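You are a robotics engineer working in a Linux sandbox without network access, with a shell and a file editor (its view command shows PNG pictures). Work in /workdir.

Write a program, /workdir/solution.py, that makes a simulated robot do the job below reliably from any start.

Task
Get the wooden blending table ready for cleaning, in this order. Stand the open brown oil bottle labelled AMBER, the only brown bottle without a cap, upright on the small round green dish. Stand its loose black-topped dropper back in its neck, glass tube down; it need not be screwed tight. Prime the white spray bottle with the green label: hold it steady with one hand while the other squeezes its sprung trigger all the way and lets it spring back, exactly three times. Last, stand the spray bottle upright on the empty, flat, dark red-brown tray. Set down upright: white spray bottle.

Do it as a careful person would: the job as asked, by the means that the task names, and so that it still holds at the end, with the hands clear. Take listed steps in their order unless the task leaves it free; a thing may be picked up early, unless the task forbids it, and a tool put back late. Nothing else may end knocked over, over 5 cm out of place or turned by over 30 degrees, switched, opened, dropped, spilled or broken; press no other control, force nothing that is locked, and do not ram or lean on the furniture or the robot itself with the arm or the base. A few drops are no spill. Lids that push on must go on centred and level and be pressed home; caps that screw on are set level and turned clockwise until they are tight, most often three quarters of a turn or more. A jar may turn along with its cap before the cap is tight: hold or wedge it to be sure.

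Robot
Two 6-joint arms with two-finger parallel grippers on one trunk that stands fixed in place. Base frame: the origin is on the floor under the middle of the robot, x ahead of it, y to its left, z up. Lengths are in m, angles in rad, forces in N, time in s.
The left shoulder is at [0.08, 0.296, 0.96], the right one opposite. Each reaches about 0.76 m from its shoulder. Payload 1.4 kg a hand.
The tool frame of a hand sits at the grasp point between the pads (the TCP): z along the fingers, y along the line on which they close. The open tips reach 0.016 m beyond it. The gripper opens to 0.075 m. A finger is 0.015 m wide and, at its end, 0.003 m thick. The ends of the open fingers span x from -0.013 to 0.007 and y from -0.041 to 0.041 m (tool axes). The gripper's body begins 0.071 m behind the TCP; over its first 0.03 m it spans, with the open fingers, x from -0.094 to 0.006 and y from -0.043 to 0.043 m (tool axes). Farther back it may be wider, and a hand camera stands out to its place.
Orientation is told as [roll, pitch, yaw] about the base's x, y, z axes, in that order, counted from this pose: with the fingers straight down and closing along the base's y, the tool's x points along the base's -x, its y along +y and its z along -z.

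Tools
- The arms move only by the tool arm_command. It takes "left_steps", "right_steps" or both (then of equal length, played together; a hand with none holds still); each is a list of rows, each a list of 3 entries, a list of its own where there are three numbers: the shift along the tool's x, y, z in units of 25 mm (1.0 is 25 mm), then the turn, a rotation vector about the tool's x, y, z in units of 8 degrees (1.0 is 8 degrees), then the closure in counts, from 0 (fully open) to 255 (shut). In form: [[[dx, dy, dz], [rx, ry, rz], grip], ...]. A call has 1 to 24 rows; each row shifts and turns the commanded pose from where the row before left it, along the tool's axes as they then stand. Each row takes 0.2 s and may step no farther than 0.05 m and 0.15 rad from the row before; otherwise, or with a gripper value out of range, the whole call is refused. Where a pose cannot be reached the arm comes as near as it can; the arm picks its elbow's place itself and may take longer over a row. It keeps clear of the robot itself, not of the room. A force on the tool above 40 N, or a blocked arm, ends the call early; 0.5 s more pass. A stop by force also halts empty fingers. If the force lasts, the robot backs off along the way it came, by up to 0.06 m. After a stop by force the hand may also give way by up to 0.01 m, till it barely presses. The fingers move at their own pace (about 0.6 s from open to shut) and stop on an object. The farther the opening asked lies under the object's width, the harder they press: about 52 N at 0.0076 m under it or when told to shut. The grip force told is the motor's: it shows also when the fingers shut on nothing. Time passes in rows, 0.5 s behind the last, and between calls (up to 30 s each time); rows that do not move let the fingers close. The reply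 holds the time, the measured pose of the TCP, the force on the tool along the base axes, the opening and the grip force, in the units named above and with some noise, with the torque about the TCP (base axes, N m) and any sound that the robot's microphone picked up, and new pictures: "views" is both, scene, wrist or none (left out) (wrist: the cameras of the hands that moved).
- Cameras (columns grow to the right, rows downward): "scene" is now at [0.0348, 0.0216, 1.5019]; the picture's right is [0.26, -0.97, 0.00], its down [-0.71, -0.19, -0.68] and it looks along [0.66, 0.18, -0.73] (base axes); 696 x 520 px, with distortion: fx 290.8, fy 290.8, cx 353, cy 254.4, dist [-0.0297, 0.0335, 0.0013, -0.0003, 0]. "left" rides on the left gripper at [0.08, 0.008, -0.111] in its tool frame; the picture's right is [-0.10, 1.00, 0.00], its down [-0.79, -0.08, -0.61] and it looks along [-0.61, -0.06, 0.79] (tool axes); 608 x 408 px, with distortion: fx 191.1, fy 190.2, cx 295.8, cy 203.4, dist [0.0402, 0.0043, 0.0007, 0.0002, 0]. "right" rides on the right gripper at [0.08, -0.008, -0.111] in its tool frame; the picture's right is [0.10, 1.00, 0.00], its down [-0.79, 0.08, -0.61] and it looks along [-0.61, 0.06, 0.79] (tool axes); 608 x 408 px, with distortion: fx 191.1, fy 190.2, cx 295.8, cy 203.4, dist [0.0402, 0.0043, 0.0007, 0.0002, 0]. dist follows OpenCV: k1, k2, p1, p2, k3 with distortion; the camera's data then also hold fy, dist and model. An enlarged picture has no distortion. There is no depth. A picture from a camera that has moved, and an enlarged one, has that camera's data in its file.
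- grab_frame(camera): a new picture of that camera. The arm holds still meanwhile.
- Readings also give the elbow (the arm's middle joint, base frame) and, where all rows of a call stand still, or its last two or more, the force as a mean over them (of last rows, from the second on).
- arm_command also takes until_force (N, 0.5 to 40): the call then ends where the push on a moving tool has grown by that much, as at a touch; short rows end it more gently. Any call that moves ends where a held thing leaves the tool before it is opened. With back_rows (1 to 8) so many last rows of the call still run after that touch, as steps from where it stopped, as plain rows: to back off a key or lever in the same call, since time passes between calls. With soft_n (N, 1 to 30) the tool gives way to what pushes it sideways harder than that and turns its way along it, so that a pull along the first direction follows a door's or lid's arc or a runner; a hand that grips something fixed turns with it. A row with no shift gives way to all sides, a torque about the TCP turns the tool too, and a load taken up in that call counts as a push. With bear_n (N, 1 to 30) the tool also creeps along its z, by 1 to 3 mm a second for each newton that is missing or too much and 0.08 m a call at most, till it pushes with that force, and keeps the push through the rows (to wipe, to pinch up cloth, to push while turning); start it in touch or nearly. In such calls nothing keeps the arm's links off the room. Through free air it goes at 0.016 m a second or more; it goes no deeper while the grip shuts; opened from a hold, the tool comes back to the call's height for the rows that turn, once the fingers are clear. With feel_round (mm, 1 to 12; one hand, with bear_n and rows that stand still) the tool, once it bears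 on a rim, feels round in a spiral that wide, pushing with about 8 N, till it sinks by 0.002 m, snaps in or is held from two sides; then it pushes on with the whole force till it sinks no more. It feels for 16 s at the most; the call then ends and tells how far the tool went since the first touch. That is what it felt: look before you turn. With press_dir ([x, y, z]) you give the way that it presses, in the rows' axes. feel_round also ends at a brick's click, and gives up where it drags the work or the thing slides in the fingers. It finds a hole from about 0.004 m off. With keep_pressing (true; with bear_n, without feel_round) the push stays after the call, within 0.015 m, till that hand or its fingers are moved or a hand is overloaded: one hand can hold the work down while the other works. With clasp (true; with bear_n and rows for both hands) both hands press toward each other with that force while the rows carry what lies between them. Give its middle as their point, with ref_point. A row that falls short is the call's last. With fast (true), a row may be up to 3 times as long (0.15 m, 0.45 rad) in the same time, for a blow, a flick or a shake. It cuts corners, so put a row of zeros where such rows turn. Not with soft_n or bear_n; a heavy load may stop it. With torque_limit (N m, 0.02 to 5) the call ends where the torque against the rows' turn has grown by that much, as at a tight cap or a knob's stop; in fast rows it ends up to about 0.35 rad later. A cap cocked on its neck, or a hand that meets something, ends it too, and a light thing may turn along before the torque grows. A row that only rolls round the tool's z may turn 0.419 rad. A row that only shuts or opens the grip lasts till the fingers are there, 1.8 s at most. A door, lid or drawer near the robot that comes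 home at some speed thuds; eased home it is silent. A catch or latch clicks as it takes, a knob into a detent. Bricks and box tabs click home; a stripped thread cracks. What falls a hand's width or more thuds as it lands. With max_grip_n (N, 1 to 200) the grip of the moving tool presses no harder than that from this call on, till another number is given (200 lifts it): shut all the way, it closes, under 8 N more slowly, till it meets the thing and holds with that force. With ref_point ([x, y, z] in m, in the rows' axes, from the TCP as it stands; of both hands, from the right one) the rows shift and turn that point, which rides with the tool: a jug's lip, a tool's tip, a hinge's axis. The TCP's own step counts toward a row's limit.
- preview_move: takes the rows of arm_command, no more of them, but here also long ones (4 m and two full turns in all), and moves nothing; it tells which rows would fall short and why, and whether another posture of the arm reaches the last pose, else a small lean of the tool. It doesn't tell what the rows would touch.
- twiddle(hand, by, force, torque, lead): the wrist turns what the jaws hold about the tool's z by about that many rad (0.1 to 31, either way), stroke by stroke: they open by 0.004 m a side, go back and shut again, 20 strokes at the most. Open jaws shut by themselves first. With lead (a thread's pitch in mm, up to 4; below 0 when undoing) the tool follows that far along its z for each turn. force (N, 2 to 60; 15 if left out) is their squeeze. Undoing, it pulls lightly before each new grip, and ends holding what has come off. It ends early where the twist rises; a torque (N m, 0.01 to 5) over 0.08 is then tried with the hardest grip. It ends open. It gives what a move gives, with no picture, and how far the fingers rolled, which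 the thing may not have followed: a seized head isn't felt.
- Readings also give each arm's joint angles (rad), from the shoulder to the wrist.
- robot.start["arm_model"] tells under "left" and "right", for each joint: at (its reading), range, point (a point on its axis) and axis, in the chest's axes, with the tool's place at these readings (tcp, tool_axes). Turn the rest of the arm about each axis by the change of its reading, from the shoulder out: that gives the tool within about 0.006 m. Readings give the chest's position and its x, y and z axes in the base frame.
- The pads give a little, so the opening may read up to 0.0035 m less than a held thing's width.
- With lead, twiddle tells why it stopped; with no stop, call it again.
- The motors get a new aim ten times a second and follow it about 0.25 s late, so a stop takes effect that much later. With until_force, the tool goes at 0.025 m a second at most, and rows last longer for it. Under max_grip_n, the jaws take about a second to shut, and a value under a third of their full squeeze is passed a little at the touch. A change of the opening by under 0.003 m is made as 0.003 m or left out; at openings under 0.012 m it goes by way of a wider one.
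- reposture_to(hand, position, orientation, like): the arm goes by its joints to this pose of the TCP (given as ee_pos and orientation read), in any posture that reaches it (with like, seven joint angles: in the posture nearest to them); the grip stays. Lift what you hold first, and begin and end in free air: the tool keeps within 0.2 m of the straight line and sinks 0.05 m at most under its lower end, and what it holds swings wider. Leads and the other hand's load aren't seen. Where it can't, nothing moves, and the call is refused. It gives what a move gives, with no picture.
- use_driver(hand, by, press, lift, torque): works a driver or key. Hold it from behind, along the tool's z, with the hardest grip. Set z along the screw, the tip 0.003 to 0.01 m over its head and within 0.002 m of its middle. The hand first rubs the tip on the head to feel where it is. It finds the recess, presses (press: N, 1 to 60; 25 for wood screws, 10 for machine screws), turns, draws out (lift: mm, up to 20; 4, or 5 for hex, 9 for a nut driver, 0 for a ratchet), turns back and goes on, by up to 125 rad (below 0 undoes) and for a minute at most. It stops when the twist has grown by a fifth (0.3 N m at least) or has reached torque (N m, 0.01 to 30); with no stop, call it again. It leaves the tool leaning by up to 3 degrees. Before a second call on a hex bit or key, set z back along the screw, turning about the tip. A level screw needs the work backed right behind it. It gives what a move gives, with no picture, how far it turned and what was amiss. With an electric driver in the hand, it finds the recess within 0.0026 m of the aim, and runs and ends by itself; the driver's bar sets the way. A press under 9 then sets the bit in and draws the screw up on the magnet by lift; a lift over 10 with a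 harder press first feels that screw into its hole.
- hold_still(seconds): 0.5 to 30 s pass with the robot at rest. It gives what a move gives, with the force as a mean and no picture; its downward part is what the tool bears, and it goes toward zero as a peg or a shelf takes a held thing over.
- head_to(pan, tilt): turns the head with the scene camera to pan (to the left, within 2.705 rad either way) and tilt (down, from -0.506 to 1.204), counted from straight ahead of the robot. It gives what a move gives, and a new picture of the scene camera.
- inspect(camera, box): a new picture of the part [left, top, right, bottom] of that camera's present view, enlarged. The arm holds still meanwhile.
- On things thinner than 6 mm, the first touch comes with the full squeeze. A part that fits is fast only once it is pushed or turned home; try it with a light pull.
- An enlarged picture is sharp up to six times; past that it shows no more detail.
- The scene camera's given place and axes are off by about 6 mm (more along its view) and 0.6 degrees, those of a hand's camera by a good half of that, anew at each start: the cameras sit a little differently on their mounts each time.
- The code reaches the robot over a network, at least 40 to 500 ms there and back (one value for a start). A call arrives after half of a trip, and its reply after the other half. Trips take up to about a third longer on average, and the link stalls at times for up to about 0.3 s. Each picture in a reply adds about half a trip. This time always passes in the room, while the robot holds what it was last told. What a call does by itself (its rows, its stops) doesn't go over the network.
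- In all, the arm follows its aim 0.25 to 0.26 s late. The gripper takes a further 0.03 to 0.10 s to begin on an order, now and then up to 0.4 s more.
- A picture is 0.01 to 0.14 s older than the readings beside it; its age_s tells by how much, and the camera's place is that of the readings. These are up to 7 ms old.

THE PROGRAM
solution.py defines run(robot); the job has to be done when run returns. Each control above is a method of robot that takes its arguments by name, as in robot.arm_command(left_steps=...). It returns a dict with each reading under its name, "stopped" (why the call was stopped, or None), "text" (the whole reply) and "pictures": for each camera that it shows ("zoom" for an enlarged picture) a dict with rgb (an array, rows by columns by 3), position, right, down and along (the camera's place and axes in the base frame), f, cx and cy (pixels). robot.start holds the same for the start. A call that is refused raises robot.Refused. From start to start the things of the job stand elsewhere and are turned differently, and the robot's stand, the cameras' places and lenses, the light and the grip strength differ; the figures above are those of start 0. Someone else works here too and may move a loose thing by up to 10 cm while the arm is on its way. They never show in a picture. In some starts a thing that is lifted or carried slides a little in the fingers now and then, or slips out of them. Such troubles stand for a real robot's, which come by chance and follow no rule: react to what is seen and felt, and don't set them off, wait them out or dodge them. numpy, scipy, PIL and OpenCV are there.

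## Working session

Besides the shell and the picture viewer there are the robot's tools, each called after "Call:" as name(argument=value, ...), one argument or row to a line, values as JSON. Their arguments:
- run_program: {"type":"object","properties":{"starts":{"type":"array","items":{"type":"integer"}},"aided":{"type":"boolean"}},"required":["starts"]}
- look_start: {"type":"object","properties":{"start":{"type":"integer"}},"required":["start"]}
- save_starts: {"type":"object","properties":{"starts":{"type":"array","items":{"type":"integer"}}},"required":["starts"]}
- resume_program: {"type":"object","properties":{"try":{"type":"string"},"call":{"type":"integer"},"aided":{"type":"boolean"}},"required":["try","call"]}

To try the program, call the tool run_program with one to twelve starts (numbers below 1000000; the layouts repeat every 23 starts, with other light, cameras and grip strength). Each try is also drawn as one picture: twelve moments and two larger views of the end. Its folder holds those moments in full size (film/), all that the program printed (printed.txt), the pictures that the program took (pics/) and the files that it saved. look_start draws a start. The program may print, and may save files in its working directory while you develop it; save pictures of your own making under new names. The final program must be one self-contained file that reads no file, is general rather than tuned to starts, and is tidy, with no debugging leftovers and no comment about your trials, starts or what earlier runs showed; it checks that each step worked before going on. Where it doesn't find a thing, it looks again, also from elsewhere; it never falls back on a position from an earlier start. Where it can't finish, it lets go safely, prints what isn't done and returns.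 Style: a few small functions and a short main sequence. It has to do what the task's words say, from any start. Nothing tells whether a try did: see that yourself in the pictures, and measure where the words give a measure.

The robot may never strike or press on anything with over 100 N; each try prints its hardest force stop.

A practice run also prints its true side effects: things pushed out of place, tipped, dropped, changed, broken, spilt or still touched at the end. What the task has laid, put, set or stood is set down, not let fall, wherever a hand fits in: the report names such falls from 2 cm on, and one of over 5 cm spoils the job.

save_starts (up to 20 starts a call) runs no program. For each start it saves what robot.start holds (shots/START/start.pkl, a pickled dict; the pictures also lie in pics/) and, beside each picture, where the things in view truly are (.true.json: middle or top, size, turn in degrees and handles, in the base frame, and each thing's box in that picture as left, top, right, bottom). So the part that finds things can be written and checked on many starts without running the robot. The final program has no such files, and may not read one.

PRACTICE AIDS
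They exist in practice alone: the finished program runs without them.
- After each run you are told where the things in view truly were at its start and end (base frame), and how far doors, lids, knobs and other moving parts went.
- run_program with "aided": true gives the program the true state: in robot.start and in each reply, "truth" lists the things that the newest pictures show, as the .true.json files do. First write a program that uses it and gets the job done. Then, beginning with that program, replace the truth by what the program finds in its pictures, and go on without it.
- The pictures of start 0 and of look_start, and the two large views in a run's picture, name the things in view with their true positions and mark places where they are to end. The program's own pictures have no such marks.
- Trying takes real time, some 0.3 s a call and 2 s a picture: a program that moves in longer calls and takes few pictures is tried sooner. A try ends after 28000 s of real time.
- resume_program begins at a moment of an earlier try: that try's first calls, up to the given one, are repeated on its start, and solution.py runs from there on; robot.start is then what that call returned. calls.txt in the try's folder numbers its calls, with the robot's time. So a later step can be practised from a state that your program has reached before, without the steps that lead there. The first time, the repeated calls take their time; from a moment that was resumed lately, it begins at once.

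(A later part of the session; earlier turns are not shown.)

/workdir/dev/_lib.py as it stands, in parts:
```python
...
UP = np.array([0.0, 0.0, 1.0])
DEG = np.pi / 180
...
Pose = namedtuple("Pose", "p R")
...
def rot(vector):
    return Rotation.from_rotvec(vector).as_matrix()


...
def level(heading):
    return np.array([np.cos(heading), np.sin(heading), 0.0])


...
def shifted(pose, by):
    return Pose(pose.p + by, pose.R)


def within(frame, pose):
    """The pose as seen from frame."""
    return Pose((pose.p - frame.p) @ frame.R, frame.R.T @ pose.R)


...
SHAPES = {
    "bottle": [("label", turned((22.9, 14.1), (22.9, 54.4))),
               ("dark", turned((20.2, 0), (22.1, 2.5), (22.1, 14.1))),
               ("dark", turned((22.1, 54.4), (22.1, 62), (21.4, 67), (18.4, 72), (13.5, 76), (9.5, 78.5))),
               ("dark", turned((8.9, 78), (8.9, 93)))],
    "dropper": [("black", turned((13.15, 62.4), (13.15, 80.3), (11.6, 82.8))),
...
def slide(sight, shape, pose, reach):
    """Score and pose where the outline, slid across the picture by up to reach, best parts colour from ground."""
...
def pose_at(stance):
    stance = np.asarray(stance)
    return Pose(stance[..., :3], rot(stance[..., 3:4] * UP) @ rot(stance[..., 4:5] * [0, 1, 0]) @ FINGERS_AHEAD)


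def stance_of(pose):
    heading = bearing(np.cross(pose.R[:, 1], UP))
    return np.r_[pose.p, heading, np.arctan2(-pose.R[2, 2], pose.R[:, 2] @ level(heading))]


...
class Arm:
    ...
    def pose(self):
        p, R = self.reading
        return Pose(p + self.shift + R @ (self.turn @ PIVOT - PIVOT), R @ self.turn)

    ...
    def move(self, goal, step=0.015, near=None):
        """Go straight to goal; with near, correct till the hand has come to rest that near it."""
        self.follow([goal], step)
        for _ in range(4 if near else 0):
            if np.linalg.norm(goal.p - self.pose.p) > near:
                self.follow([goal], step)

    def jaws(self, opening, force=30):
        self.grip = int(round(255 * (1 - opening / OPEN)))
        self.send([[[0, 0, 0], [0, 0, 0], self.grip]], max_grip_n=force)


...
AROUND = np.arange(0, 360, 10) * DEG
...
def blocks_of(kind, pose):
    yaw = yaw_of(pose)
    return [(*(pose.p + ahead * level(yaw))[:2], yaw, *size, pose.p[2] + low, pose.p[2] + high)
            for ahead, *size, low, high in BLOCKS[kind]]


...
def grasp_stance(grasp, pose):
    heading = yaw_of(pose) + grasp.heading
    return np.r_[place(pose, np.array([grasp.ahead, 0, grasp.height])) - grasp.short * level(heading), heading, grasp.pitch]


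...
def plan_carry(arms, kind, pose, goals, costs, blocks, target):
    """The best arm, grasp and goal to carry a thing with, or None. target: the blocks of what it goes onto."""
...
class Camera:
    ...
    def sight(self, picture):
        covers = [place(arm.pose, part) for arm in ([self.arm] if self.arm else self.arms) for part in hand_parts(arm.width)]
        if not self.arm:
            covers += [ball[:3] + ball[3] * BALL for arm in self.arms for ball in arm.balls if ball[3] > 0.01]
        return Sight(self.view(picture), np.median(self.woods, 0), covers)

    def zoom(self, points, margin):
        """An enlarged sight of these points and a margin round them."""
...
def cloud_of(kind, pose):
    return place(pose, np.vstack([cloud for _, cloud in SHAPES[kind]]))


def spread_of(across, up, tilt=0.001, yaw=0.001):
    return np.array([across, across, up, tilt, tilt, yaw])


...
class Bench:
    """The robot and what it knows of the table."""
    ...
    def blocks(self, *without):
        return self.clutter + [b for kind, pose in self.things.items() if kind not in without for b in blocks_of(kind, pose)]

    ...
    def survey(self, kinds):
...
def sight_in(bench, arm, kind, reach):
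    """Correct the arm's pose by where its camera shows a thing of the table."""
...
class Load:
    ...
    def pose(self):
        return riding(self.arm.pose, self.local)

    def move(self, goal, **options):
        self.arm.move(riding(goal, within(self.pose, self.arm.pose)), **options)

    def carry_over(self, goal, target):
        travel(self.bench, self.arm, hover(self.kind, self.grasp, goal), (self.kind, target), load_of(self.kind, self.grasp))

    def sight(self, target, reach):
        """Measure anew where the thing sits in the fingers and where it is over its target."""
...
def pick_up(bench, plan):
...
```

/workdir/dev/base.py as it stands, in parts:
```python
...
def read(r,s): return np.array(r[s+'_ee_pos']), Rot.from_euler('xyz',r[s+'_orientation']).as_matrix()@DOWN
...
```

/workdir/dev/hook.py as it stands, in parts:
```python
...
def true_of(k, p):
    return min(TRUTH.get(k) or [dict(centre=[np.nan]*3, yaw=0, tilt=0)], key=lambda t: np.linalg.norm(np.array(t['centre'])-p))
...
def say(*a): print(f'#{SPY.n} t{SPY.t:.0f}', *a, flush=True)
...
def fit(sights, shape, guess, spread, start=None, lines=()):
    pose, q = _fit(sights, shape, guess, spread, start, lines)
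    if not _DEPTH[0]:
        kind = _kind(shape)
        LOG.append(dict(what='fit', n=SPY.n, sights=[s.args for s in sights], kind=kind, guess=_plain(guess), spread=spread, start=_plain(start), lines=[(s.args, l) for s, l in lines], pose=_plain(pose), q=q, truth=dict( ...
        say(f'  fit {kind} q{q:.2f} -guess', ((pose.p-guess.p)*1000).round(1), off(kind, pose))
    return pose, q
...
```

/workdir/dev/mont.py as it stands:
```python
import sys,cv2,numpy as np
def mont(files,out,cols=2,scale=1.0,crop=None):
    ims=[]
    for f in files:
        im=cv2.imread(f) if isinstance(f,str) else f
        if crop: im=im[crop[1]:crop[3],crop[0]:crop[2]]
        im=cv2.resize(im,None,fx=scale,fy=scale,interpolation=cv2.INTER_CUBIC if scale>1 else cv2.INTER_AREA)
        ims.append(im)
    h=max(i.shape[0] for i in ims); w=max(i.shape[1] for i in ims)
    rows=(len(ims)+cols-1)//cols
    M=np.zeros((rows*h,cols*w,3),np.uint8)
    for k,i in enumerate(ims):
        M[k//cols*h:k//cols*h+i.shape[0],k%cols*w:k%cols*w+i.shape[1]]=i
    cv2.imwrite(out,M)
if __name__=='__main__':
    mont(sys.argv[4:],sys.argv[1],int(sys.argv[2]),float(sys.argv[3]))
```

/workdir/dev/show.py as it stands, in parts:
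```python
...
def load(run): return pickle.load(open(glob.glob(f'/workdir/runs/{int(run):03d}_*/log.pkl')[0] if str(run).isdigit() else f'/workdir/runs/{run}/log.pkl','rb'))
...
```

```bash
cd /workdir; cat src/70_moves.py dev/hook.py dev/e5.py dev/e8.py dev/build.sh
```

```text
# ---------------------------------------------------------------- handling

def travel(bench, arm, goal, without=(), load=None):
    """Go to a stance, round the things and the other arm."""
    others = [(x, y, 0, 0, 0, r, z - r, z + r) for other in bench.arms if other is not arm for x, y, z, r in other.balls[::2]]
    clear, stances = route(arm, stance_of(arm.pose), goal, bench.blocks(*without) + others, load)
    if clear < 0.002:
        raise Setback(f"the {arm.side} arm has no clear way")
    way = np.vstack([sweep(arm, a, b, np.linspace(0, 1, 20)[1:]) for a, b in zip(stances, stances[1:])])
    arm.follow(list(map(Pose, *pose_at(way))), 0.04 if load is None else 0.02)


def leave_start(arm):
    arm.follow([pose_at([0.22, arm.pose.p[1], 1.12, 0, 50 * DEG]), pose_at(arm.home)], 0.04)


def confirm(bench, kind):
    """Check with the scene camera, unless the arms hide it, that a thing still stands where it stood."""
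    known = bench.things[kind]
    close = bench.scene.zoom(cloud_of(kind, known), 0.03)
    if close.shows(close.view.pixels(cloud_of(kind, known))).mean() > 0.5:
        seen, quality = locate(close, kind, known, 0.012)
        if quality < 0.3 or apart(seen, known) > 0.008:
            raise Setback(f"the {kind} has been moved")


def sight_in(bench, arm, kind, reach):
    """Correct the arm's pose by where its camera shows a thing of the table."""
    camera, known = bench.cameras[arm], bench.things[kind]
    camera.look()
    seen, quality = locate(camera.zoom(cloud_of(kind, known), reach), kind, known, reach, up=0.015)
    if quality < 0.25:
        raise Setback(f"the {kind} is not in front of the hand")
    arm.shift += known.p - seen.p


def close_in(bench, arm, kind, grasp):
    """Bring the open fingers round a thing, looking before the last stretch and again at its end."""
    stance = grasp_stance(grasp, bench.things[kind])
    arm.jaws(grasp.opening)
    travel(bench, arm, stand_off(grasp, stance))
    confirm(bench, kind)
    sight_in(bench, arm, kind, 0.032)
    arm.move(pose_at(stand_off(grasp, stance)), near=0.004)
    arm.move(pose_at(stance), near=0.003)
    sight_in(bench, arm, kind, 0.012)
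    arm.move(pose_at(stance), near=0.002)


def grip(arm, kind, grasp):
    arm.jaws(0, grasp.force)
    if abs(arm.width - grasp.width) > 0.007:
        raise Setback(f"the fingers did not get the {kind}")


def let_go(arm, grasp):
    arm.jaws(grasp.opening)
    arm.move(pose_at(stand_off(grasp, stance_of(arm.pose))))


class Load:
    """A thing in a hand."""

    def __init__(self, bench, plan):
        self.bench, (self.arm, self.kind, self.grasp, _) = bench, plan
        self.source = bench.things[self.kind]
        self.local = within(self.arm.pose, self.source)

    @property
    def pose(self):
        return riding(self.arm.pose, self.local)

    def move(self, goal, **options):
        self.arm.move(riding(goal, within(self.pose, self.arm.pose)), **options)

    def carry_over(self, goal, target):
        travel(self.bench, self.arm, hover(self.kind, self.grasp, goal), (self.kind, target), load_of(self.kind, self.grasp))

    def sight(self, target, reach):
        """Measure anew where the thing sits in the fingers and where it is over its target."""
        bench, camera, shape, lines = self.bench, self.bench.cameras[self.arm], SHAPES[self.kind], []
        if self.kind == "spray":
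            camera.look()
        else:
            sight_in(bench, self.arm, target, reach)
        close = camera.zoom(cloud_of(self.kind, self.pose), 0.02)
        spread = spread_of(0.004, 0.004, 0.03)
        pose = fit([close], shape, self.pose, spread, slide(close, shape, self.pose, 0.012)[1])[0]
        if self.kind == "dropper":
            tube = place(pose, np.outer([-0.02, 0.06], UP))
            lines = [(sight, tube_line(sight, pose, 0.008)) for sight in (camera.zoom(tube, 0.015), bench.scene.zoom(tube, 0.015))]
            pose = fit([close], shape, self.pose, spread, pose, lines)[0]
        self.local = within(self.arm.pose, pose)
        if self.kind == "spray":
            seen, quality = locate(bench.scene.zoom(cloud_of("spray", pose), reach), "spray", pose, reach)
            self.arm.shift += (seen.p - pose.p) * (quality > 0.3)

    def lower(self, goal):
        """Go down toward goal till something bears the thing; returns how high over goal that is."""
        self.move(shifted(goal, 0.006 * UP), step=0.008)
        stalls = 0
        while stalls < 2 and self.pose.p[2] > goal.p[2] - 0.025:
            height = self.pose.p[2]
            self.move(Pose(np.r_[goal.p[:2], height - 0.003], goal.R))
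            stalled = height - self.pose.p[2] < 0.001
            stalls = (stalls + 1 + (height < goal.p[2] + 0.002)) * stalled
        return self.pose.p[2] - goal.p[2]


def pick_up(bench, plan):
    arm, kind, grasp, _ = plan
    close_in(bench, arm, kind, grasp)
    grip(arm, kind, grasp)
    load = Load(bench, plan)
    arm.move(pose_at(hover(kind, grasp, load.source)), near=0.004)
    return load


def set_down(load, goal, target):
    load.carry_over(goal, target)
    if target:
        confirm(load.bench, target)
    above = {"bottle": 0.016, "dropper": 0.08, "spray": 0.02}[load.kind]
    for reach in (0.03, 0.01, 0.01, 0.01):
        load.sight(target, reach)
        if apart(load.pose, goal) < (0.0012 if load.kind == "dropper" else 0.003) and reach < 0.03:
            break
        load.move(shifted(goal, above * UP), near=0.0012)
    if load.kind == "dropper":
        for height in (0.073, 0.066, 0.045, 0.02):
            load.move(shifted(goal, height * UP), step=0.008)
            if load.pose.p[2] > goal.p[2] + height + 0.006:
                raise Setback("the tube missed the neck")
    if load.lower(goal) > 0.008:
        raise Setback(f"the {load.kind} came to rest too high")
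    load.bench.things[load.kind] = goal
    let_go(load.arm, load.grasp)
    travel(load.bench, load.arm, load.arm.home)


# ================= DEV HOOK
import pickle, time as _time
np.set_printoptions(precision=3, suppress=True, linewidth=170)
LOG = []; TRUTH = {}; _KEY = {'dropper bottle':'bottle','card dish':'dish','dropper cap':'dropper','trigger bottle of glass cleaner':'spray','card tray':'tray'}
_HALF = dict(bottle=.0465, dish=.005, dropper=.055, spray=.135, tray=.006)
class Spy:
    def __init__(s, robot): s.robot = robot; s.start = robot.start; s.Refused = robot.Refused; s.n = 0; s.t = 0; s.note(robot.start)
    def note(s, r):
        s.t = r.get('time_s', s.t)
        if r.get('pictures'):
            new = {}
            for t in r.get('truth', []) or []:
                k = 'trigger' if t['name'] == 'spray bottle trigger' else _KEY.get(t['name'])
                if k: new.setdefault(k, []).append(t)
            TRUTH.update(new)
            for P in r['pictures'].values(): P['call'] = s.n
    def __getattr__(s, name):
        def call(**k):
            r = getattr(s.robot, name)(**k); s.n += 1; s.note(r)
            if name == 'arm_command':
                side = 'left' if 'left_steps' in k else 'right'
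                LOG.append(dict(what='cmd', n=s.n, side=side, rows=k.get(side+'_steps'), r={a:b for a,b in r.items() if a not in ('pictures','truth','text')}))
                if r['stopped'] or 'sound' in r['text'].lower() or 'thud' in r['text'].lower(): print(f'  #{s.n} TEXT', [l for l in r['text'].split('\n') if 'sound' in l.lower() or 'stop' in l.lower() or 'thud' in l.lower()], r['stopped'])
            return r
        return call
def true_of(k, p):
    return min(TRUTH.get(k) or [dict(centre=[np.nan]*3, yaw=0, tilt=0)], key=lambda t: np.linalg.norm(np.array(t['centre'])-p))
def off(k, pose):
    t = true_of(k, pose.p)
    return f"-true {((place(pose, _HALF[k]*UP)-t['centre'])*1000).round(1)} lean {lean(pose)/DEG:.1f}/{t['tilt']}" + (f" yaw {yaw_of(pose)/DEG:.0f}/{t['yaw']%360-180:.0f}" if k in YAWS else '')
def say(*a): print(f'#{SPY.n} t{SPY.t:.0f}', *a, flush=True)
_vinit = View.__init__
def _v(self, picture, turn=np.eye(3), shift=np.zeros(3)):
    _vinit(self, picture, turn, shift); self.args = (picture, turn, shift)
View.__init__ = _v
_sinit = Sight.__init__
def _s(self, view, wood, covers=()):
    _sinit(self, view, wood, covers); self.args = (view.args, wood, list(covers))
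Sight.__init__ = _s
def _plain(p): return None if p is None else (p.p, p.R)
_locate = locate; _fit = fit; _DEPTH = [0]
def _kind(shape): return next((k for k, v in SHAPES.items() if v is shape), '?')
def locate(sight, kind, guess, reach, **k):
    _DEPTH[0] += 1; pose, q = _locate(sight, kind, guess, reach, **k); _DEPTH[0] -= 1
    LOG.append(dict(what='locate', n=SPY.n, sights=[sight.args], kind=kind, guess=_plain(guess), reach=reach, k=k, pose=_plain(pose), q=q, truth=dict(TRUTH)))
    say(f'  locate {kind} q{q:.2f} -guess', ((pose.p-guess.p)*1000).round(1), off(kind, pose))
    return pose, q
def fit(sights, shape, guess, spread, start=None, lines=()):
    pose, q = _fit(sights, shape, guess, spread, start, lines)
    if not _DEPTH[0]:
        kind = _kind(shape)
        LOG.append(dict(what='fit', n=SPY.n, sights=[s.args for s in sights], kind=kind, guess=_plain(guess), spread=spread, start=_plain(start), lines=[(s.args, l) for s, l in lines], pose=_plain(pose), q=q, truth=dict(TRUTH)))
        say(f'  fit {kind} q{q:.2f} -guess', ((pose.p-guess.p)*1000).round(1), off(kind, pose))
    return pose, q
_lower = Load.lower
def _l(self, goal):
    say('lower from', ((self.pose.p-goal.p)*1000).round(1)); h = _lower(self, goal); say('lowered to', ((self.pose.p-goal.p)*1000).round(1)); return h
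Load.lower = _l
_jaws = Arm.jaws
def _j(self, opening, force=30):
    _jaws(self, opening, force)
    if opening == 0: say('shut', self.side, self.width, self.reply[self.side+'_gripper_force'], 'shift', (self.shift*1000).round(1), 'turn', (rotvec(self.turn)/DEG).round(1))
Arm.jaws = _j
_tube = tube_line
def tube_line(sight, pose, reach):
    r = _tube(sight, pose, reach); d = ((r[1]-sight.view.pixels(place(pose, r[0])))*r[2]).sum(1)
    say('  tube px', d[[0,-1]].round(1), 'sure', r[3].mean().round(2)); return r
_sight = Load.sight
def _ls(self, target, reach):
    _sight(self, target, reach)
    if target:
        a, b = true_of(self.kind, self.pose.p), true_of(target, self.pose.p)
        est = place(self.pose, _HALF[self.kind]*UP) - self.bench.things[target].p - _HALF[target]*UP
        say('REL est', (est*1000).round(1), 'err', ((est-np.array(a['centre'])+b['centre'])*1000).round(1))
Load.sight = _ls
_run = run
def run(robot):
    global SPY
    SPY = Spy(robot)
    try: _run(SPY)
    except Exception:
        import traceback; print(traceback.format_exc()[-900:])
    finally:
        print(' ' * 1500)
        pickle.dump(LOG, open('log.pkl', 'wb'))


def seats(bench, kind, target):
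    T = bench.things[target]
    yaws = [(a + b) * DEG for a in (0, 180) for b in range(-20, 21, 5)] if target == 'tray' else AROUND
    return [Pose(T.p + {'dish': .004, 'bottle': .019, 'tray': .004}[target] * UP, T.R @ rot(UP * y)) for y in yaws], 0

def spots(bench):
    T = bench.things
    P = [standing((x, y), a) for x in np.arange(bench.edge + .07, .62, .03) for y in np.arange(-.21, .22, .03) for a in np.arange(0, 360, 15) * DEG]
    P = [p for p in P if apart(p, T['dish']) > .12 and gaps(np.r_[p.p - .02 * UP, .07], blocks_of('tray', T['tray'])) > .01]
    m, w = priming_merits(bench.arms, P, bench.blocks('spray')); k = np.argsort(-m)[:150]; k = k[m[k] > -9]
    return [P[i] for i in k], -m[k] + 2 * np.array([apart(P[i], T['spray']) for i in k])

def do(bench, kind, target):
    goals, costs = seats(bench, kind, target) if target else spots(bench)
    T = bench.things
    plan = plan_carry(bench.arms, kind, T[kind], goals, costs, bench.blocks(kind, target), blocks_of(target, T[target]) if target else [])
    say('PLAN', kind, plan.arm.side, np.array(plan.grasp), plan.goal.p, yaw_of(plan.goal) / DEG)
    set_down(pick_up(bench, plan), plan.goal, target)

def run(robot):
    bench = Bench(robot)
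    for arm in bench.arms: leave_start(arm)
    bench.survey(list(SHAPES))
    do(bench, 'bottle', 'dish')
    bench.survey(['bottle', 'dropper'])
    do(bench, 'dropper', 'bottle')
    bench.survey(['dropper', 'spray'])
    do(bench, 'spray', None)
    bench.survey(['spray'])
    m, w = priming_merits(bench.arms, [bench.things['spray']], bench.blocks('spray'))
    holder, hold, squeezer, pinch = w[0]; say('PRIME', m, holder.side)
    close_in(bench, holder, 'spray', hold); grip(holder, 'spray', hold)
    close_in(bench, squeezer, 'spray', pinch)
    for i in range(3):
        squeezer.jaws(0, pinch.force); bench.cameras[squeezer].look()
        say('squeeze', squeezer.width, squeezer.reply[squeezer.side + '_gripper_force'], TRUTH.get('trigger'), TRUTH['spray'][0]['centre'], TRUTH['spray'][0]['tilt'])
        LOG.append(dict(what='snap', name='sq', n=SPY.n, sights=[bench.cameras[squeezer].zoom(cloud_of('spray', bench.things['spray'])[-200:], .02).args]))
        squeezer.jaws(OPEN); bench.cameras[squeezer].look()
        say('open', squeezer.width, TRUTH.get('trigger')[0]['now'], TRUTH['spray'][0]['centre'], TRUTH['spray'][0]['tilt'])
    let_go(squeezer, pinch); travel(bench, squeezer, squeezer.home)
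    let_go(holder, hold); travel(bench, holder, holder.home)
    bench.survey(['spray', 'tray'])
    do(bench, 'spray', 'tray')
    bench.survey(['spray'])


def seats(bench, kind, target):
    T = bench.things[target]
    yaws = [(a + b) * DEG for a in (0, 180) for b in range(-20, 21, 5)] if target == 'tray' else AROUND
    return [Pose(T.p + {'dish': .004, 'bottle': .019, 'tray': .004}[target] * UP, T.R @ rot(UP * y)) for y in yaws], 0

def spots(bench):
    T = bench.things
    P = [standing((x, y), a) for x in np.arange(bench.edge + .07, .62, .03) for y in np.arange(-.21, .22, .03) for a in np.arange(0, 360, 15) * DEG]
    P = [p for p in P if apart(p, T['dish']) > .12 and gaps(np.r_[p.p - .02 * UP, .07], blocks_of('tray', T['tray'])) > .01]
    m, w = priming_merits(bench.arms, P, bench.blocks('spray')); k = np.argsort(-m)[:150]; k = k[m[k] > -9]
    return [P[i] for i in k], -m[k] + 2 * np.array([apart(P[i], T['spray']) for i in k])


def run(robot):
    bench = Bench(robot); T = bench.things
    T['bottle'] = Pose(np.array([.454, .234, .934]), np.eye(3))
    bench.survey(['bottle', 'dropper'])
    goals, costs = seats(bench, 'dropper', 'bottle')
    plan = plan_carry(bench.arms, 'dropper', T['dropper'], goals, costs, bench.blocks('dropper', 'bottle'), blocks_of('bottle', T['bottle']))
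    load = pick_up(bench, plan); goal = plan.goal; arm = load.arm
    load.carry_over(goal, 'bottle')
    for reach in (.03, .01):
        load.sight('bottle', reach); load.move(shifted(goal, .08 * UP), near=.0012)
    for h in (.073, .066, .045): load.move(shifted(goal, h * UP), step=.008)
    LIP = .0624 * UP; ahead = level(stance_of(arm.pose)[3]); side = np.cross(UP, ahead)
    def at(rim, off, h, tilt):
        R = rot(side * tilt * DEG) @ goal.R
        return Pose(rim + (off * ahead + h * UP) / 1000 - R @ LIP, R)
    for sg, d in [(-1, (0,0)), (-1, (-1.5,0)), (-1, (1.5,0)), (-1, (0,1)), (1, (0,0)), (1, (-1.5,0)), (1, (1.5,0)), (1, (0,-1))]:
        rim = T['bottle'].p + .0917 * UP
        load.move(at(rim, 0, 8, 0), step=.008, near=.002)
        sight_in(bench, arm, 'bottle', .006)
        out = []; aim_at = rim + np.r_[d, 0] / 1000
        for off, h, tilt, near in [(2, 4, 10, .001), (2, 0, 10, .001), (-2, -.3, 10, .0015), (-1, -4, 2, None), (0, -7, 0, None)]:
            load.move(at(aim_at, sg * off, h, sg * tilt), step=.008, near=near)
            e = (place(load.pose, LIP) - rim) * 1000; out.append(np.array([e @ ahead, e @ side, e[2]]).round(1))
        robot.grab_frame(camera='left'); a, b = true_of('dropper', goal.p), true_of('bottle', goal.p)
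        say('TRY', sg, d, *out, 'true', (np.array(a['centre']) - b['centre']) * 1000, a['tilt'], b['tilt'], b['centre'])
#!/bin/bash
# build.sh [extra files]: solution.py = src + extras
cd /workdir; cat src/*.py "$@" > solution.py; python -m py_compile solution.py && wc -l solution.py
```

```bash
cd /workdir; ls runs; cat runs/013_start11/printed.txt | tail -40 | cut -c1-260; cat dev/show.py dev/data.py; python - <<'E'
import json,glob
f=sorted(glob.glob('shots/11/pics/*scene*.true.json'))[0]
for t in json.load(open(f)) if isinstance(json.load(open(f)),list) else json.load(open(f)).items(): print(t)
E
```

```text
003_start11
004_start11
005_start11
006_start11
007_start0
007_start13
007_start17
008_start11
009_start11
010_start11
011_start11
012_start11
013_start11
#2 t54   locate bottle q0.72 -guess [-0.5 -2.   0. ] -true [-5.5 -3.  -0.5] lean 0.0/0
#3 t54   locate dropper q0.77 -guess [ 3.4  0.3 -0. ] -true [-6.6 -3.7 -0. ] lean 0.0/0
#6 t59   locate dropper q0.65 -guess [0.3 0.  0. ] -true [-6.3 -3.7  0. ] lean 0.0/0
#8 t59   locate dropper q0.71 -guess [27.7  1.1 -7.9] -true [21.1 -2.6 -7.9] lean 0.0/0
#13 t64   locate dropper q0.68 -guess [-3.7  0.2  0.5] -true [-10.2  -3.5   0.5] lean 0.0/0
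#17 t72 shut left 0.026 16.6 shift [-24.   -1.3   7.4] turn [ 0.6 -2.1  1.5]
#22 t78   locate bottle q0.89 -guess [-4.  -1.9  2. ] -true [-9.5 -4.9  1.5] lean 0.0/0
#23 t78   fit dropper q0.86 -guess [-1.1  1.3  0.5] -true [-4.6 -2.6 -3.3] lean 1.2/1
#25 t78   tube px [0.9 0.9] sure 1.0
#25 t78   tube px [2.  2.1] sure 1.0
#25 t78   fit dropper q0.87 -guess [-1.7  1.9  0.5] -true [-5.1 -2.3 -3.3] lean 1.5/1
#25 t78 REL est [  5.4   5.7 109.2] err [ 0.4  0.7 -2.8]
#30 t82   locate bottle q0.90 -guess [-0.1 -0.4  0.6] -true [-5.6 -3.3  0.1] lean 0.0/0
#31 t82   fit dropper q0.81 -guess [-0.6 -0.3  0.4] -true [-3.9 -2.5 -3.1] lean 0.2/1
#33 t82   tube px [-0.9 10.3] sure 1.0
#33 t82   tube px [-0.7  0.7] sure 1.0
#33 t82   fit dropper q0.84 -guess [1.  0.6 0.4] -true [-3.1 -2.  -3.1] lean 1.0/1
#33 t82 REL est [  1.3  -0.1 107.4] err [ 2.3  0.9 -2.6]
#40 t89   locate bottle q0.65 -guess [ 2.5 -0.3 -0.4] -true [-3.  -3.2 -0.9] lean 0.0/0
#53 t104 TRY -1 (0, 0) [-2.1  0.7  3.5] [-1.4  0.3  0.4] [0.7 0.1 0.1] [7.3 0.7 0.7] [5.9 0.6 0.5] true [ 3. -1. 39.] 2 5 [0.462, 0.234, 0.982]
#60 t111   locate bottle q0.64 -guess [-1.2 -0.1 -1. ] -true [-6.7 -3.1 -1.5] lean 0.0/0
#78 t130 TRY -1 (-1.5, 0) [-4.7 -0.8  2.7] [-1.2  0.9  1. ] [ 2.3 -0.8  1.1] [ 1.7 -1.4  0.4] [5.2 0.7 0.3] true [ 2. -1. 39.] 2 4 [0.463, 0.233, 0.982]
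#85 t136   locate bottle q0.62 -guess [ 0.4 -0.1  0.9] -true [-4.1 -2.1  0.4] lean 0.0/0
#100 t154 TRY -1 (1.5, 0) [-0.8  1.2  2.3] [-1.4  1.5 -0.7] [3.6 1.1 0.4] [ 5.5  1.1 -2.7] [ 2.5  0.3 -6.4] true [ 2. -1. 32.] 1 2 [0.459, 0.234, 0.981]
#105 t158   locate bottle q0.62 -guess [-2.  -0.6 -1.6] -true [-6.5 -2.5 -2.1] lean 0.0/0
#114 t170 TRY -1 (0, 1) [-2.4  0.8  4.7] [-2.2  1.8  0.5] [2.1 1.1 0.9] [6.4 1.3 1.5] [6.5 1.1 1.2] true [ 2. -1. 39.] 3 6 [0.463, 0.233, 0.982]
#121 t175   locate bottle q0.62 -guess [1.7 0.7 1.1] -true [-2.8 -1.3  0.6] lean 0.0/0
#133 t190 TRY 1 (0, 0) [1.9 0.1 4. ] [ 1.9 -0.4 -0.8] [-1.7 -0.2 -0.3] [-1.4  0.4  0.9] [2.1 0.2 1. ] true [ 3. -1. 40.] 2 0 [0.458, 0.234, 0.981]
#139 t195   locate bottle q0.65 -guess [-0.2 -1.1  0.3] -true [-4.7 -3.  -0.2] lean 0.0/0
#150 t207 TRY 1 (-1.5, 0) [ 0.9 -0.1  4.3] [ 0.8  0.  -0.4] [-2.4 -0.5 -0.4] [-3.  -0.3  0.7] [0.3 0.3 0.4] true [ 2. -1. 40.] 1 0 [0.457, 0.234, 0.981]
#156 t212   locate bottle q0.62 -guess [-1.   0.3 -0.4] -true [-4.5 -1.7 -0.8] lean 0.0/0
#165 t223 TRY 1 (1.5, 0) [4.1 0.9 4.1] [4.  0.7 0.1] [ 0.1  0.5 -0.6] [1.  1.  0.4] [ 3.2 -0.1  1.2] true [ 3. -2. 40.] 1 1 [0.458, 0.233, 0.981]
#172 t228   locate bottle q0.63 -guess [ 0.4 -0.8  0.1] -true [-4.  -1.8 -0.4] lean 0.0/0
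#184 t242 TRY 1 (0, -1) [ 2.4 -0.9  3.5] [ 2.4 -0.9 -0.5] [-0.9 -1.6 -0.2] [-1.4 -0.5  0.6] [1.3 0.4 0.5] true [ 3. -2. 40.] 1 0 [0.457, 0.233, 0.981]
                                                                                                                                                                                                                                                                    
"""show.py run call [call...] : overlays of logged fits"""
from data import *
def load(run): return pickle.load(open(glob.glob(f'/workdir/runs/{int(run):03d}_*/log.pkl')[0] if str(run).isdigit() else f'/workdir/runs/{run}/log.pkl','rb'))
def sight(a): return Sight(View(*a[0]),a[1],a[2])
def pic(e):
    out=[]
    for a in e['sights']:
        S=sight(a); im=np.ascontiguousarray(S.view.rgb[...,::-1]).copy()
        cs,_=cv2.findContours(1-S.free,cv2.RETR_LIST,cv2.CHAIN_APPROX_SIMPLE); cv2.drawContours(im,cs,-1,(255,128,0),1)
        if 'pose' in e and e['kind'] in SHAPES: im=draw(S,SHAPES[e['kind']],Pose(*e['pose']),im)
        cv2.putText(im,f"{e['n']} {e.get('kind',e.get('name'))} {e.get('q',0):.2f}",(5,20),0,.6,(255,255,255),2); out.append(im)
    return out
if __name__=='__main__':
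    L=load(sys.argv[1]); ns=[int(v) for v in sys.argv[2:]]
    ims=[i for e in L if e['n'] in ns and 'sights' in e for i in pic(e)]
    mont(ims,'/workdir/view/a.png',2 if len(ims)<5 else 3,.85 if len(ims)<5 else .68)
import pickle,json,sys,glob,numpy as np
sys.path.insert(0,'/workdir/dev')
np.set_printoptions(precision=3,suppress=True,linewidth=170)
from mont import mont
def lib():
    src=''.join(open(f).read() for f in sorted(glob.glob('/workdir/src/*.py')))
    open('/workdir/dev/_lib.py','w').write(src)
lib()
from _lib import *
DROP={3:(.52,.45),9:(.52,.4),13:(.47,.5)}
KEY={'dropper bottle':'amber','card dish':'dish','dropper cap':'dropper','trigger bottle of glass cleaner':'spray','card tray':'tray'}
def truth(things,s=None):
    T={}
    for t in things:
        k=KEY.get(t['name'])
        if k and k not in T and not (k=='dropper' and t['centre'][2]>1.0): T[k]=(np.array([*t['centre'][:2],TABLE]),(t['yaw']+180)*DEG)
    if 'dropper' not in T and s is not None: T['dropper']=(np.array([*DROP[s%23],TABLE]),0)
    return T
def shot(s):
    d=pickle.load(open(f'/workdir/shots/{s}/start.pkl','rb'))
    return d,truth(json.load(open(f'/workdir/shots/{s}/pics/000_scene.true.json'))['things'],s)
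def draw(sight,shape,pose,im=None,col=None):
    im=np.ascontiguousarray(sight.view.rgb[...,::-1]).copy() if im is None else im
    if col is None:
        local,hit,n,sure=edges(sight,shape,pose,2)
        for p,s in zip(sight.view.pixels(place(pose,local)),sure): cv2.circle(im,tuple(np.round(p).astype(int)),1,(0,255,0) if s>.5 else (0,0,255),-1)
    else:
        for _,_,px,_ in outline(sight.view,shape,pose):
            for p in px: cv2.circle(im,tuple(np.round(p).astype(int)),1,col,-1)
    return im
('time_s', 0.0)
('things', [{'name': 'dropper bottle', 'centre': [0.644, 0.179, 0.977], 'size': [0.046, 0.046, 0.093], 'yaw': -80.0, 'tilt': 0, 'foot_top_z': [0.93, 1.023], 'box': [322, 233, 339, 264]}, {'name': 'card dish', 'centre': [0.455, 0.234, 0.935], 'size': [0.08, 0.076, 0.01], 'yaw': -131.0, 'tilt': 0, 'foot_top_z': [0.93, 0.94], 'box': [277, 294, 309, 320]}, {'name': 'dropper cap', 'centre': [0.57, 0.3, 0.985], 'size': [0.028, 0.028, 0.11], 'yaw': -90.0, 'tilt': 0, 'foot_top_z': [0.93, 1.04], 'box': [273, 242, 285, 273]}, {'name': 'trigger bottle of glass cleaner', 'centre': [0.562, 0.023, 1.065], 'size': [0.111, 0.058, 0.27], 'yaw': 103.0, 'tilt': 0, 'foot_top_z': [0.93, 1.2], 'box': [360, 197, 417, 295]}, {'name': 'spray bottle trigger', 'centre': [0.57, -0.013, 1.155], 'handles': [[0.571, -0.02, 1.15]], 'moves': 'turns', 'axis': [0.97, 0.22, 0.0], 'pivot': [0.569, -0.009, 1.178], 'now': -0.0, 'shut_open': [0.0, 20.0], 'box': [403, 212, 409, 228]}, {'name': 'card tray', 'centre': [0.473, -0.235, 0.936], 'size': [0.15, 0.11, 0.012], 'yaw': 3.0, 'tilt': 0, 'foot_top_z': [0.93, 0.942], 'box': [459, 299, 522, 359]}, {'name': 'dropper bottle', 'centre': [0.712, 0.257, 0.977], 'size': [0.046, 0.046, 0.093], 'yaw': -43.0, 'tilt': 0, 'foot_top_z': [0.93, 1.023], 'box':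 [302, 222, 319, 247]}, {'name': 'dropper bottle', 'centre': [0.718, 0.306, 0.977], 'size': [0.046, 0.046, 0.093], 'yaw': -133.0, 'tilt': 0, 'foot_top_z': [0.93, 1.023], 'box': [287, 218, 304, 244]}, {'name': 'dropper bottle', 'centre': [0.718, 0.359, 0.977], 'size': [0.046, 0.046, 0.093], 'yaw': 72.0, 'tilt': 0, 'foot_top_z': [0.93, 1.023], 'box': [271, 217, 289, 242]}, {'name': 'dropper bottle', 'centre': [0.677, 0.501, 0.977], 'size': [0.046, 0.046, 0.093], 'yaw': -126.0, 'tilt': 0, 'foot_top_z': [0.93, 1.023], 'box': [221, 220, 242, 245]}, {'name': 'dropper cap', 'centre': [0.712, 0.257, 1.004], 'size': [0.028, 0.028, 0.11], 'yaw': -43.0, 'tilt': 0, 'foot_top_z': [0.949, 1.059], 'box': [304, 208, 314, 225]}, {'name': 'dropper cap', 'centre': [0.718, 0.306, 1.004], 'size': [0.028, 0.028, 0.11], 'yaw': -133.0, 'tilt': 0, 'foot_top_z': [0.949, 1.059], 'box': [288, 205, 299, 222]}, {'name': 'dropper cap', 'centre': [0.718, 0.359, 1.004], 'size': [0.028, 0.028, 0.11], 'yaw': 72.0, 'tilt': 0, 'foot_top_z': [0.949, 1.059], 'box': [272, 204, 282, 220]}, {'name': 'dropper cap', 'centre': [0.677, 0.501, 1.004], 'size': [0.028, 0.028, 0.11], 'yaw': -126.0, 'tilt': 0, 'foot_top_z': [0.949, 1.059], 'box': [220, 207, 233, 223]}])
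```

View /workdir/start0/pics/000_scene.png

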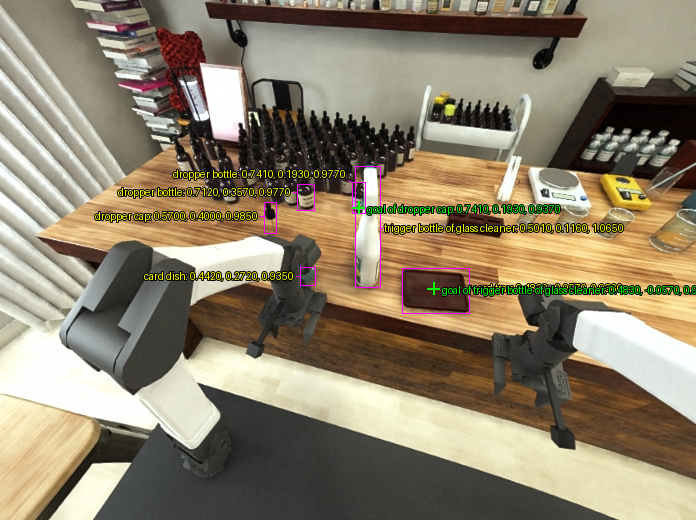

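```bash
cd /workdir; cat > dev/e9.py <<'E'


def seats(bench, kind, target):
    T = bench.things[target]
    yaws = [(a + b) * DEG for a in (0, 180) for b in range(-20, 21, 5)] if target == 'tray' else AROUND
    return [Pose(T.p + {'dish': .004, 'bottle': .020, 'tray': .004}[target] * UP, T.R @ rot(UP * y)) for y in yaws], 0

def run(robot):
    bench = Bench(robot); T = bench.things
    T['bottle'] = Pose(np.array([.454, .234, .934]), np.eye(3))
    bench.survey(['bottle', 'dropper'])
    goals, costs = seats(bench, 'dropper', 'bottle')
    plan = plan_carry(bench.arms, 'dropper', T['dropper'], goals, costs, bench.blocks('dropper', 'bottle'), blocks_of('bottle', T['bottle']))
    load = pick_up(bench, plan); goal = plan.goal; arm = load.arm
    load.carry_over(goal, 'bottle')
    for reach in (.03, .01):
        load.sight('bottle', reach); load.move(shifted(goal, .08 * UP), near=.0012)
    for h in (.073, .066, .045): load.move(shifted(goal, h * UP), step=.008)
    ahead = level(stance_of(arm.pose)[3]); side = np.cross(UP, ahead)
    def state():
        robot.grab_frame(camera='left'); a, b = true_of('dropper', goal.p), true_of('bottle', goal.p)
        d = (np.array(a['centre']) - b['centre']) * 1000
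        return f"({d@ahead:.0f},{d@side:.0f},{d[2]:.0f}|{a['tilt']},{b['tilt']})", d[2]
    for d in [(0, 2), (2, 2), (-2, 2), (2, 0), (-2, 0), (0, 0), (0, -2)]:
        load.move(shifted(goal, .013 * UP + (d[0] * ahead + d[1] * side) / 1000), step=.008, near=.001)
        out = [state()[0]]
        mid = shifted(arm.pose, (goal.p - load.pose.p) * [1, 1, 0] - .006 * UP + d[0] * ahead / 1000)
        arm.jaws(.036); s, z = state(); out.append(s)
        for k in range(4):
            if z < 33: break
            arm.move(shifted(mid, side * .0062 * (1 if k % 2 else -1)), step=.006, near=.0015)
            e = (arm.pose.p - mid.p) * 1000
            out.append(f'y{e@side:.1f}' + state()[0])
            arm.move(mid, step=.006, near=.002); s, z = state(); out.append(s)
        say('TRY', d, *out)
        seat = pose_at(grasp_stance(plan.grasp, goal))
        arm.jaws(.05); sight_in(bench, arm, 'bottle', .006)
        arm.move(shifted(seat, (z - 29.5) / 1000 * UP), step=.006, near=.0015); arm.jaws(0, 20)
        load.local = within(arm.pose, shifted(goal, (z - 29.5) / 1000 * UP))
        arm.move(shifted(seat, .018 * UP), step=.006, near=.0015)
        sight_in(bench, arm, 'bottle', .006)
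        close = bench.cameras[arm].zoom(cloud_of('dropper', load.pose), .02)
        load.local = within(arm.pose, fit([close], SHAPES['dropper'], load.pose, spread_of(.003, .003, .1 if z > 33 else .02), slide(close, SHAPES['dropper'], load.pose, 0.008)[1])[0])
E
dev/build.sh dev/e9.py dev/hook.py
```

```text
1087 solution.py
```

Call:
resume_program(
  try="010_start11",
  call=49,
  aided=true,
)

```text
start 11: the program ran to its end; ended at 224 s after 189 calls; force stops 0; side effects: oil amber/cap is still touched; picture: runs/014_start11/film.png
truly, at the start (base frame, m): dropper bottle middle [0.644, 0.179, 0.977], turned -80.0 degrees; card dish middle [0.455, 0.234, 0.935], turned -131.0 degrees; dropper cap middle [0.57, 0.3, 0.985], turned -90.0 degrees; trigger bottle of glass cleaner middle [0.562, 0.023, 1.065], turned 103.0 degrees; spray bottle trigger middle [0.57, -0.013, 1.155], turned to -0.0 degrees (shut 0.0, open 20.0); card tray middle [0.473, -0.235, 0.936], turned 3.0 degrees; dropper bottle middle [0.712, 0.257, 0.977], turned -43.0 degrees; dropper bottle middle [0.718, 0.306, 0.977], turned -133.0 degrees; dropper bottle middle [0.718, 0.359, 0.977], turned 72.0 degrees; dropper bottle middle [0.677, 0.501, 0.977], turned -126.0 degrees; dropper cap middle [0.712, 0.257, 1.004], turned -43.0 degrees; dropper cap middle [0.718, 0.306, 1.004], turned -133.0 degrees; dropper cap middle [0.718, 0.359, 1.004], turned 72.0 degrees; dropper cap middle [0.677, 0.501, 1.004], turned -126.0 degrees
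truly, at the end (base frame, m): dropper bottle middle [0.461, 0.226, 0.999], turned -89.0 degrees; card dish middle [0.455, 0.234, 0.935], turned -131.0 degrees; dropper cap middle [0.461, 0.226, 1.028], turned -106.0 degrees; trigger bottle of glass cleaner middle [0.562, 0.023, 1.065], turned 103.0 degrees; spray bottle trigger middle [0.57, -0.013, 1.155], turned to -0.0 degrees (shut 0.0, open 20.0); card tray middle [0.473, -0.235, 0.936], turned 3.0 degrees; dropper cap middle [0.712, 0.257, 1.004], turned -43.0 degrees; dropper bottle middle [0.712, 0.257, 0.977], turned -43.0 degrees; dropper cap middle [0.718, 0.306, 1.004], turned -133.0 degrees; dropper bottle middle [0.718, 0.306, 0.977], turned -133.0 degrees; dropper cap middle [0.718, 0.359, 1.004], turned 72.0 degrees; dropper bottle middle [0.718, 0.359, 0.977], turned 72.0 degrees; dropper cap middle [0.677, 0.501, 1.004], turned -126.0 degrees; dropper cap middle [0.773, 0.398, 1.004], turned 142.0 degrees; dropper bottle middle [0.813, 0.257, 0.994], turned 170.0 degrees; dropper bottle middle [0.816, 0.2, 0.994], turned 146.0 degrees
truly, parts that move: spray bottle trigger turns from 0 (shut) to 20 (open) degrees: -0 at the start, -0 to -0 on the way, -0 at the end
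turn [-0.  -1.8  1.6]
#146 t187   locate bottle q0.29 -guess [ 2.8 -2.   6.6] -true [ -6.7  -5.9 -14.9] lean 0.0/1
#147 t187   fit dropper q0.75 -guess [-0.2  0.9  0.2] -true [-10.3  -3.2  -7.5] lean 0.6/1
#155 t194 TRY (0, 0) (0,0,29|1,1) (0,0,29|0,0)
#158 t195   locate bottle q0.59 -guess [-0.1 -2.9 -5.8] -true [-9.6 -1.9 -6.3] lean 0.0/0
#161 t201 shut left 0.026 16.2 shift [-26.7   4.    5.6] turn [-0.2 -2.2  1.7]
#168 t206   locate bottle q0.29 -guess [-0.8 -1.4  6.2] -true [ -9.2  -0.4 -11.3] lean 0.0/1
#169 t206   fit dropper q0.70 -guess [-0.1  0.8 -0.2] -true [-9.1  2.4 -7.6] lean 0.8/1
#175 t211 TRY (0, -2) (0,0,30|1,1) (0,0,29|0,0)
#178 t212   locate bottle q0.58 -guess [-2.  -4.9 -6.1] -true [-8.4  1.2 -6.5] lean 0.0/0
#182 t219 shut left 0.0258 16.2 shift [-24.   10.2   5.4] turn [-0.2 -2.2  1.4]
#188 t224   locate bottle q0.29 -guess [0.8 0.5 7.3] -true [ -6.6   6.5 -11.2] lean 0.0/0
#189 t224   fit dropper q0.76 -guess [-0.6  1.4 -0.2] -true [-8.2  5.4 -8.5] lean 0.2/0
```

```bash
cd /workdir; cat runs/014_start11/printed.txt | cut -c1-260 | grep -v '^ *$'
```

```text
#2 t54   locate bottle q0.72 -guess [-0.5 -2.   0. ] -true [-5.5 -3.  -0.5] lean 0.0/0
#3 t54   locate dropper q0.77 -guess [ 3.4  0.3 -0. ] -true [-6.6 -3.7 -0. ] lean 0.0/0
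#6 t59   locate dropper q0.62 -guess [0.2 0.1 0. ] -true [-6.4 -3.6 -0. ] lean 0.0/0
#8 t59   locate dropper q0.74 -guess [27.2  1.2 -7.9] -true [20.6 -2.5 -7.9] lean 0.0/0
#13 t64   locate dropper q0.66 -guess [-2.3 -0.2  1.3] -true [-8.9 -3.9  1.3] lean 0.0/0
#19 t73 shut left 0.0258 15.8 shift [-24.8  -1.    6.6] turn [ 0.9 -2.4  1.5]
#24 t79   locate bottle q0.90 -guess [-4.9 -1.2  1. ] -true [-10.3  -4.2   0.6] lean 0.0/0
#25 t79   fit dropper q0.88 -guess [-1.2 -0.3  0.6] -true [-4.1 -3.2 -3.2] lean 2.4/2
#27 t79   tube px [0. 0.] sure 1.0
#27 t79   tube px [0.  2.8] sure 1.0
#27 t79   fit dropper q0.87 -guess [-1.7 -0.1  0.7] -true [-4.6 -3.  -3.1] lean 2.4/2
#27 t79 REL est [  2.9   6.  103.4] err [ 0.9  0.  -2.6]
#31 t82   locate bottle q0.81 -guess [0.6 0.4 0.9] -true [-4.9 -2.6  0.5] lean 0.0/0
#32 t82   fit dropper q0.80 -guess [-1.2  0.4 -1. ] -true [-4.5 -3.6 -2.4] lean 0.2/1
#34 t82   tube px [ 0. 11.] sure 1.0
#34 t82   tube px [0.  2.8] sure 1.0
#34 t82   fit dropper q0.78 -guess [ 0.2  1.7 -1. ] -true [-4.  -2.9 -2.3] lean 1.0/1
#34 t82 REL est [  0.5   0.1 108.2] err [ 1.5  0.1 -1.8]
#48 t98 TRY (0, 2) (-0,1,47|1,0) (0,0,29|0,0)
#51 t100   locate bottle q0.56 -guess [ 1.4  0.6 -1.5] -true [-4.1 -3.4 -2. ] lean 0.0/0
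#54 t106 shut left 0.026 16.1 shift [-22.   -0.7   6.2] turn [-0.2 -2.   1.6]
#58 t109   locate bottle q0.30 -guess [-2.  -0.2  8.7] -true [ -6.5  -4.2 -11.8] lean 0.0/1
#59 t109   fit dropper q0.76 -guess [-0.7 -0.1  0. ] -true [ -4.3  -3.4 -10.3] lean 0.5/1
#67 t116 TRY (2, 2) (0,0,30|0,0) (0,0,29|0,0)
#70 t117   locate bottle q0.55 -guess [ 2.7  0.6 -9.4] -true [-4.8 -4.4 -9.8] lean 0.0/0
#76 t128 shut left 0.026 16.5 shift [-22.6  -1.1   6.9] turn [-0.1 -1.7  1.4]
#81 t131   locate bottle q0.28 -guess [3.9 1.1 5.2] -true [ -3.6  -3.8 -12.3] lean 0.0/1
#82 t131   fit dropper q0.71 -guess [0.3 0.5 0.4] -true [-9.3 -5.4 -4.8] lean 0.7/1
#90 t137 TRY (-2, 2) (0,0,30|1,1) (0,0,29|0,0)
#93 t138   locate bottle q0.56 -guess [-2.6  2.2 -4.4] -true [-10.   -6.8  -4.9] lean 0.0/0
#97 t145 shut left 0.0258 16.1 shift [-24.   -4.4   6.1] turn [-0.3 -2.1  1.5]
#104 t150   locate bottle q0.29 -guess [ 1.3 -0.3  6.8] -true [ -5.2  -8.2 -12.7] lean 0.0/0
#105 t150   fit dropper q0.72 -guess [-0.6  1.7 -1.9] -true [-6.9 -7.3 -7.4] lean 0.6/0
#112 t155 TRY (2, 0) (1,1,30|1,1) (0,0,29|0,0)
#115 t156   locate bottle q0.55 -guess [-0.1 -3.  -6.8] -true [-9.6 -8.  -7.3] lean 0.0/0
#118 t162 shut left 0.0258 16.0 shift [-25.1  -1.1   6.2] turn [-0.2 -1.9  1.6]
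#124 t167   locate bottle q0.29 -guess [ 1.2 -0.2  5.2] -true [ -7.3  -4.1 -14.3] lean 0.0/0
#125 t167   fit dropper q0.79 -guess [-0.6  0.5 -0.1] -true [-9.8 -3.4 -6.7] lean 0.7/0
#133 t175 TRY (-2, 0) (0,0,30|0,0) (0,0,29|0,0)
#136 t176   locate bottle q0.56 -guess [-2.3  0.  -5.4] -true [-10.8  -5.   -5.8] lean 0.0/0
#139 t181 shut left 0.026 16.5 shift [-24.1  -0.9   6.4] turn [-0.  -1.8  1.6]
#146 t187   locate bottle q0.29 -guess [ 2.8 -2.   6.6] -true [ -6.7  -5.9 -14.9] lean 0.0/1
#147 t187   fit dropper q0.75 -guess [-0.2  0.9  0.2] -true [-10.3  -3.2  -7.5] lean 0.6/1
#155 t194 TRY (0, 0) (0,0,29|1,1) (0,0,29|0,0)
#158 t195   locate bottle q0.59 -guess [-0.1 -2.9 -5.8] -true [-9.6 -1.9 -6.3] lean 0.0/0
#161 t201 shut left 0.026 16.2 shift [-26.7   4.    5.6] turn [-0.2 -2.2  1.7]
#168 t206   locate bottle q0.29 -guess [-0.8 -1.4  6.2] -true [ -9.2  -0.4 -11.3] lean 0.0/1
#169 t206   fit dropper q0.70 -guess [-0.1  0.8 -0.2] -true [-9.1  2.4 -7.6] lean 0.8/1
#175 t211 TRY (0, -2) (0,0,30|1,1) (0,0,29|0,0)
#178 t212   locate bottle q0.58 -guess [-2.  -4.9 -6.1] -true [-8.4  1.2 -6.5] lean 0.0/0
#182 t219 shut left 0.0258 16.2 shift [-24.   10.2   5.4] turn [-0.2 -2.2  1.4]
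#188 t224   locate bottle q0.29 -guess [0.8 0.5 7.3] -true [ -6.6   6.5 -11.2] lean 0.0/0
#189 t224   fit dropper q0.76 -guess [-0.6  1.4 -0.2] -true [-8.2  5.4 -8.5] lean 0.2/0
```

```bash
cd /workdir; python - <<'E'
s=open('dev/e9.py').read()
s=s.replace("for d in [(0, 2), (2, 2), (-2, 2), (2, 0), (-2, 0), (0, 0), (0, -2)]:","for d in [(2, 2), (-3, 2), (0, 3), (2, 0), (-3, 0), (0, -3)]:")
s=s.replace("load.move(shifted(goal, .013 * UP + (d[0]","load.move(shifted(goal, .011 * UP + (d[0]")
s=s.replace("""        seat = pose_at(grasp_stance(plan.grasp, goal))
""","""        seat = pose_at(grasp_stance(plan.grasp, goal))
        twisted = lambda a, up: Pose(seat.p + up * UP, rot(UP * a * DEG) @ seat.R)
""")
s=s.replace("arm.move(shifted(seat, (z - 29.5) / 1000 * UP), step=.006, near=.0015); arm.jaws(0, 20)","arm.move(twisted(-25, (z - 29.5) / 1000), step=.006, near=.0015); arm.jaws(0, 20)")
s=s.replace("        arm.move(shifted(seat, .018 * UP), step=.006, near=.0015)\n","        arm.move(twisted(15, .002 + (z - 29.5) / 1000), step=.01); arm.move(twisted(15, .022), step=.006, near=.0015); arm.move(twisted(0, .022), step=.006, near=.002); s, z2 = state(); say('lifted', s)\n        if z2 < 36: return\n")
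open('dev/e9.py','w').write(s)
E
dev/build.sh dev/e9.py dev/hook.py; head -60 runs/014_start11/calls.txt | tail -15 | cut -c1-150
```

```text
1089 solution.py
46 51.2 s arm_command
47 52.3 s head_to
48 52.6 s inspect
49 52.9 s inspect
50 54.0 s head_to
51 54.3 s inspect
52 54.6 s inspect
53 55.7 s arm_command
54 58.8 s arm_command
55 59.0 s inspect
56 59.2 s grab_frame
57 59.4 s inspect
58 61.0 s arm_command
59 63.6 s arm_command
60 64.4 s arm_command
```

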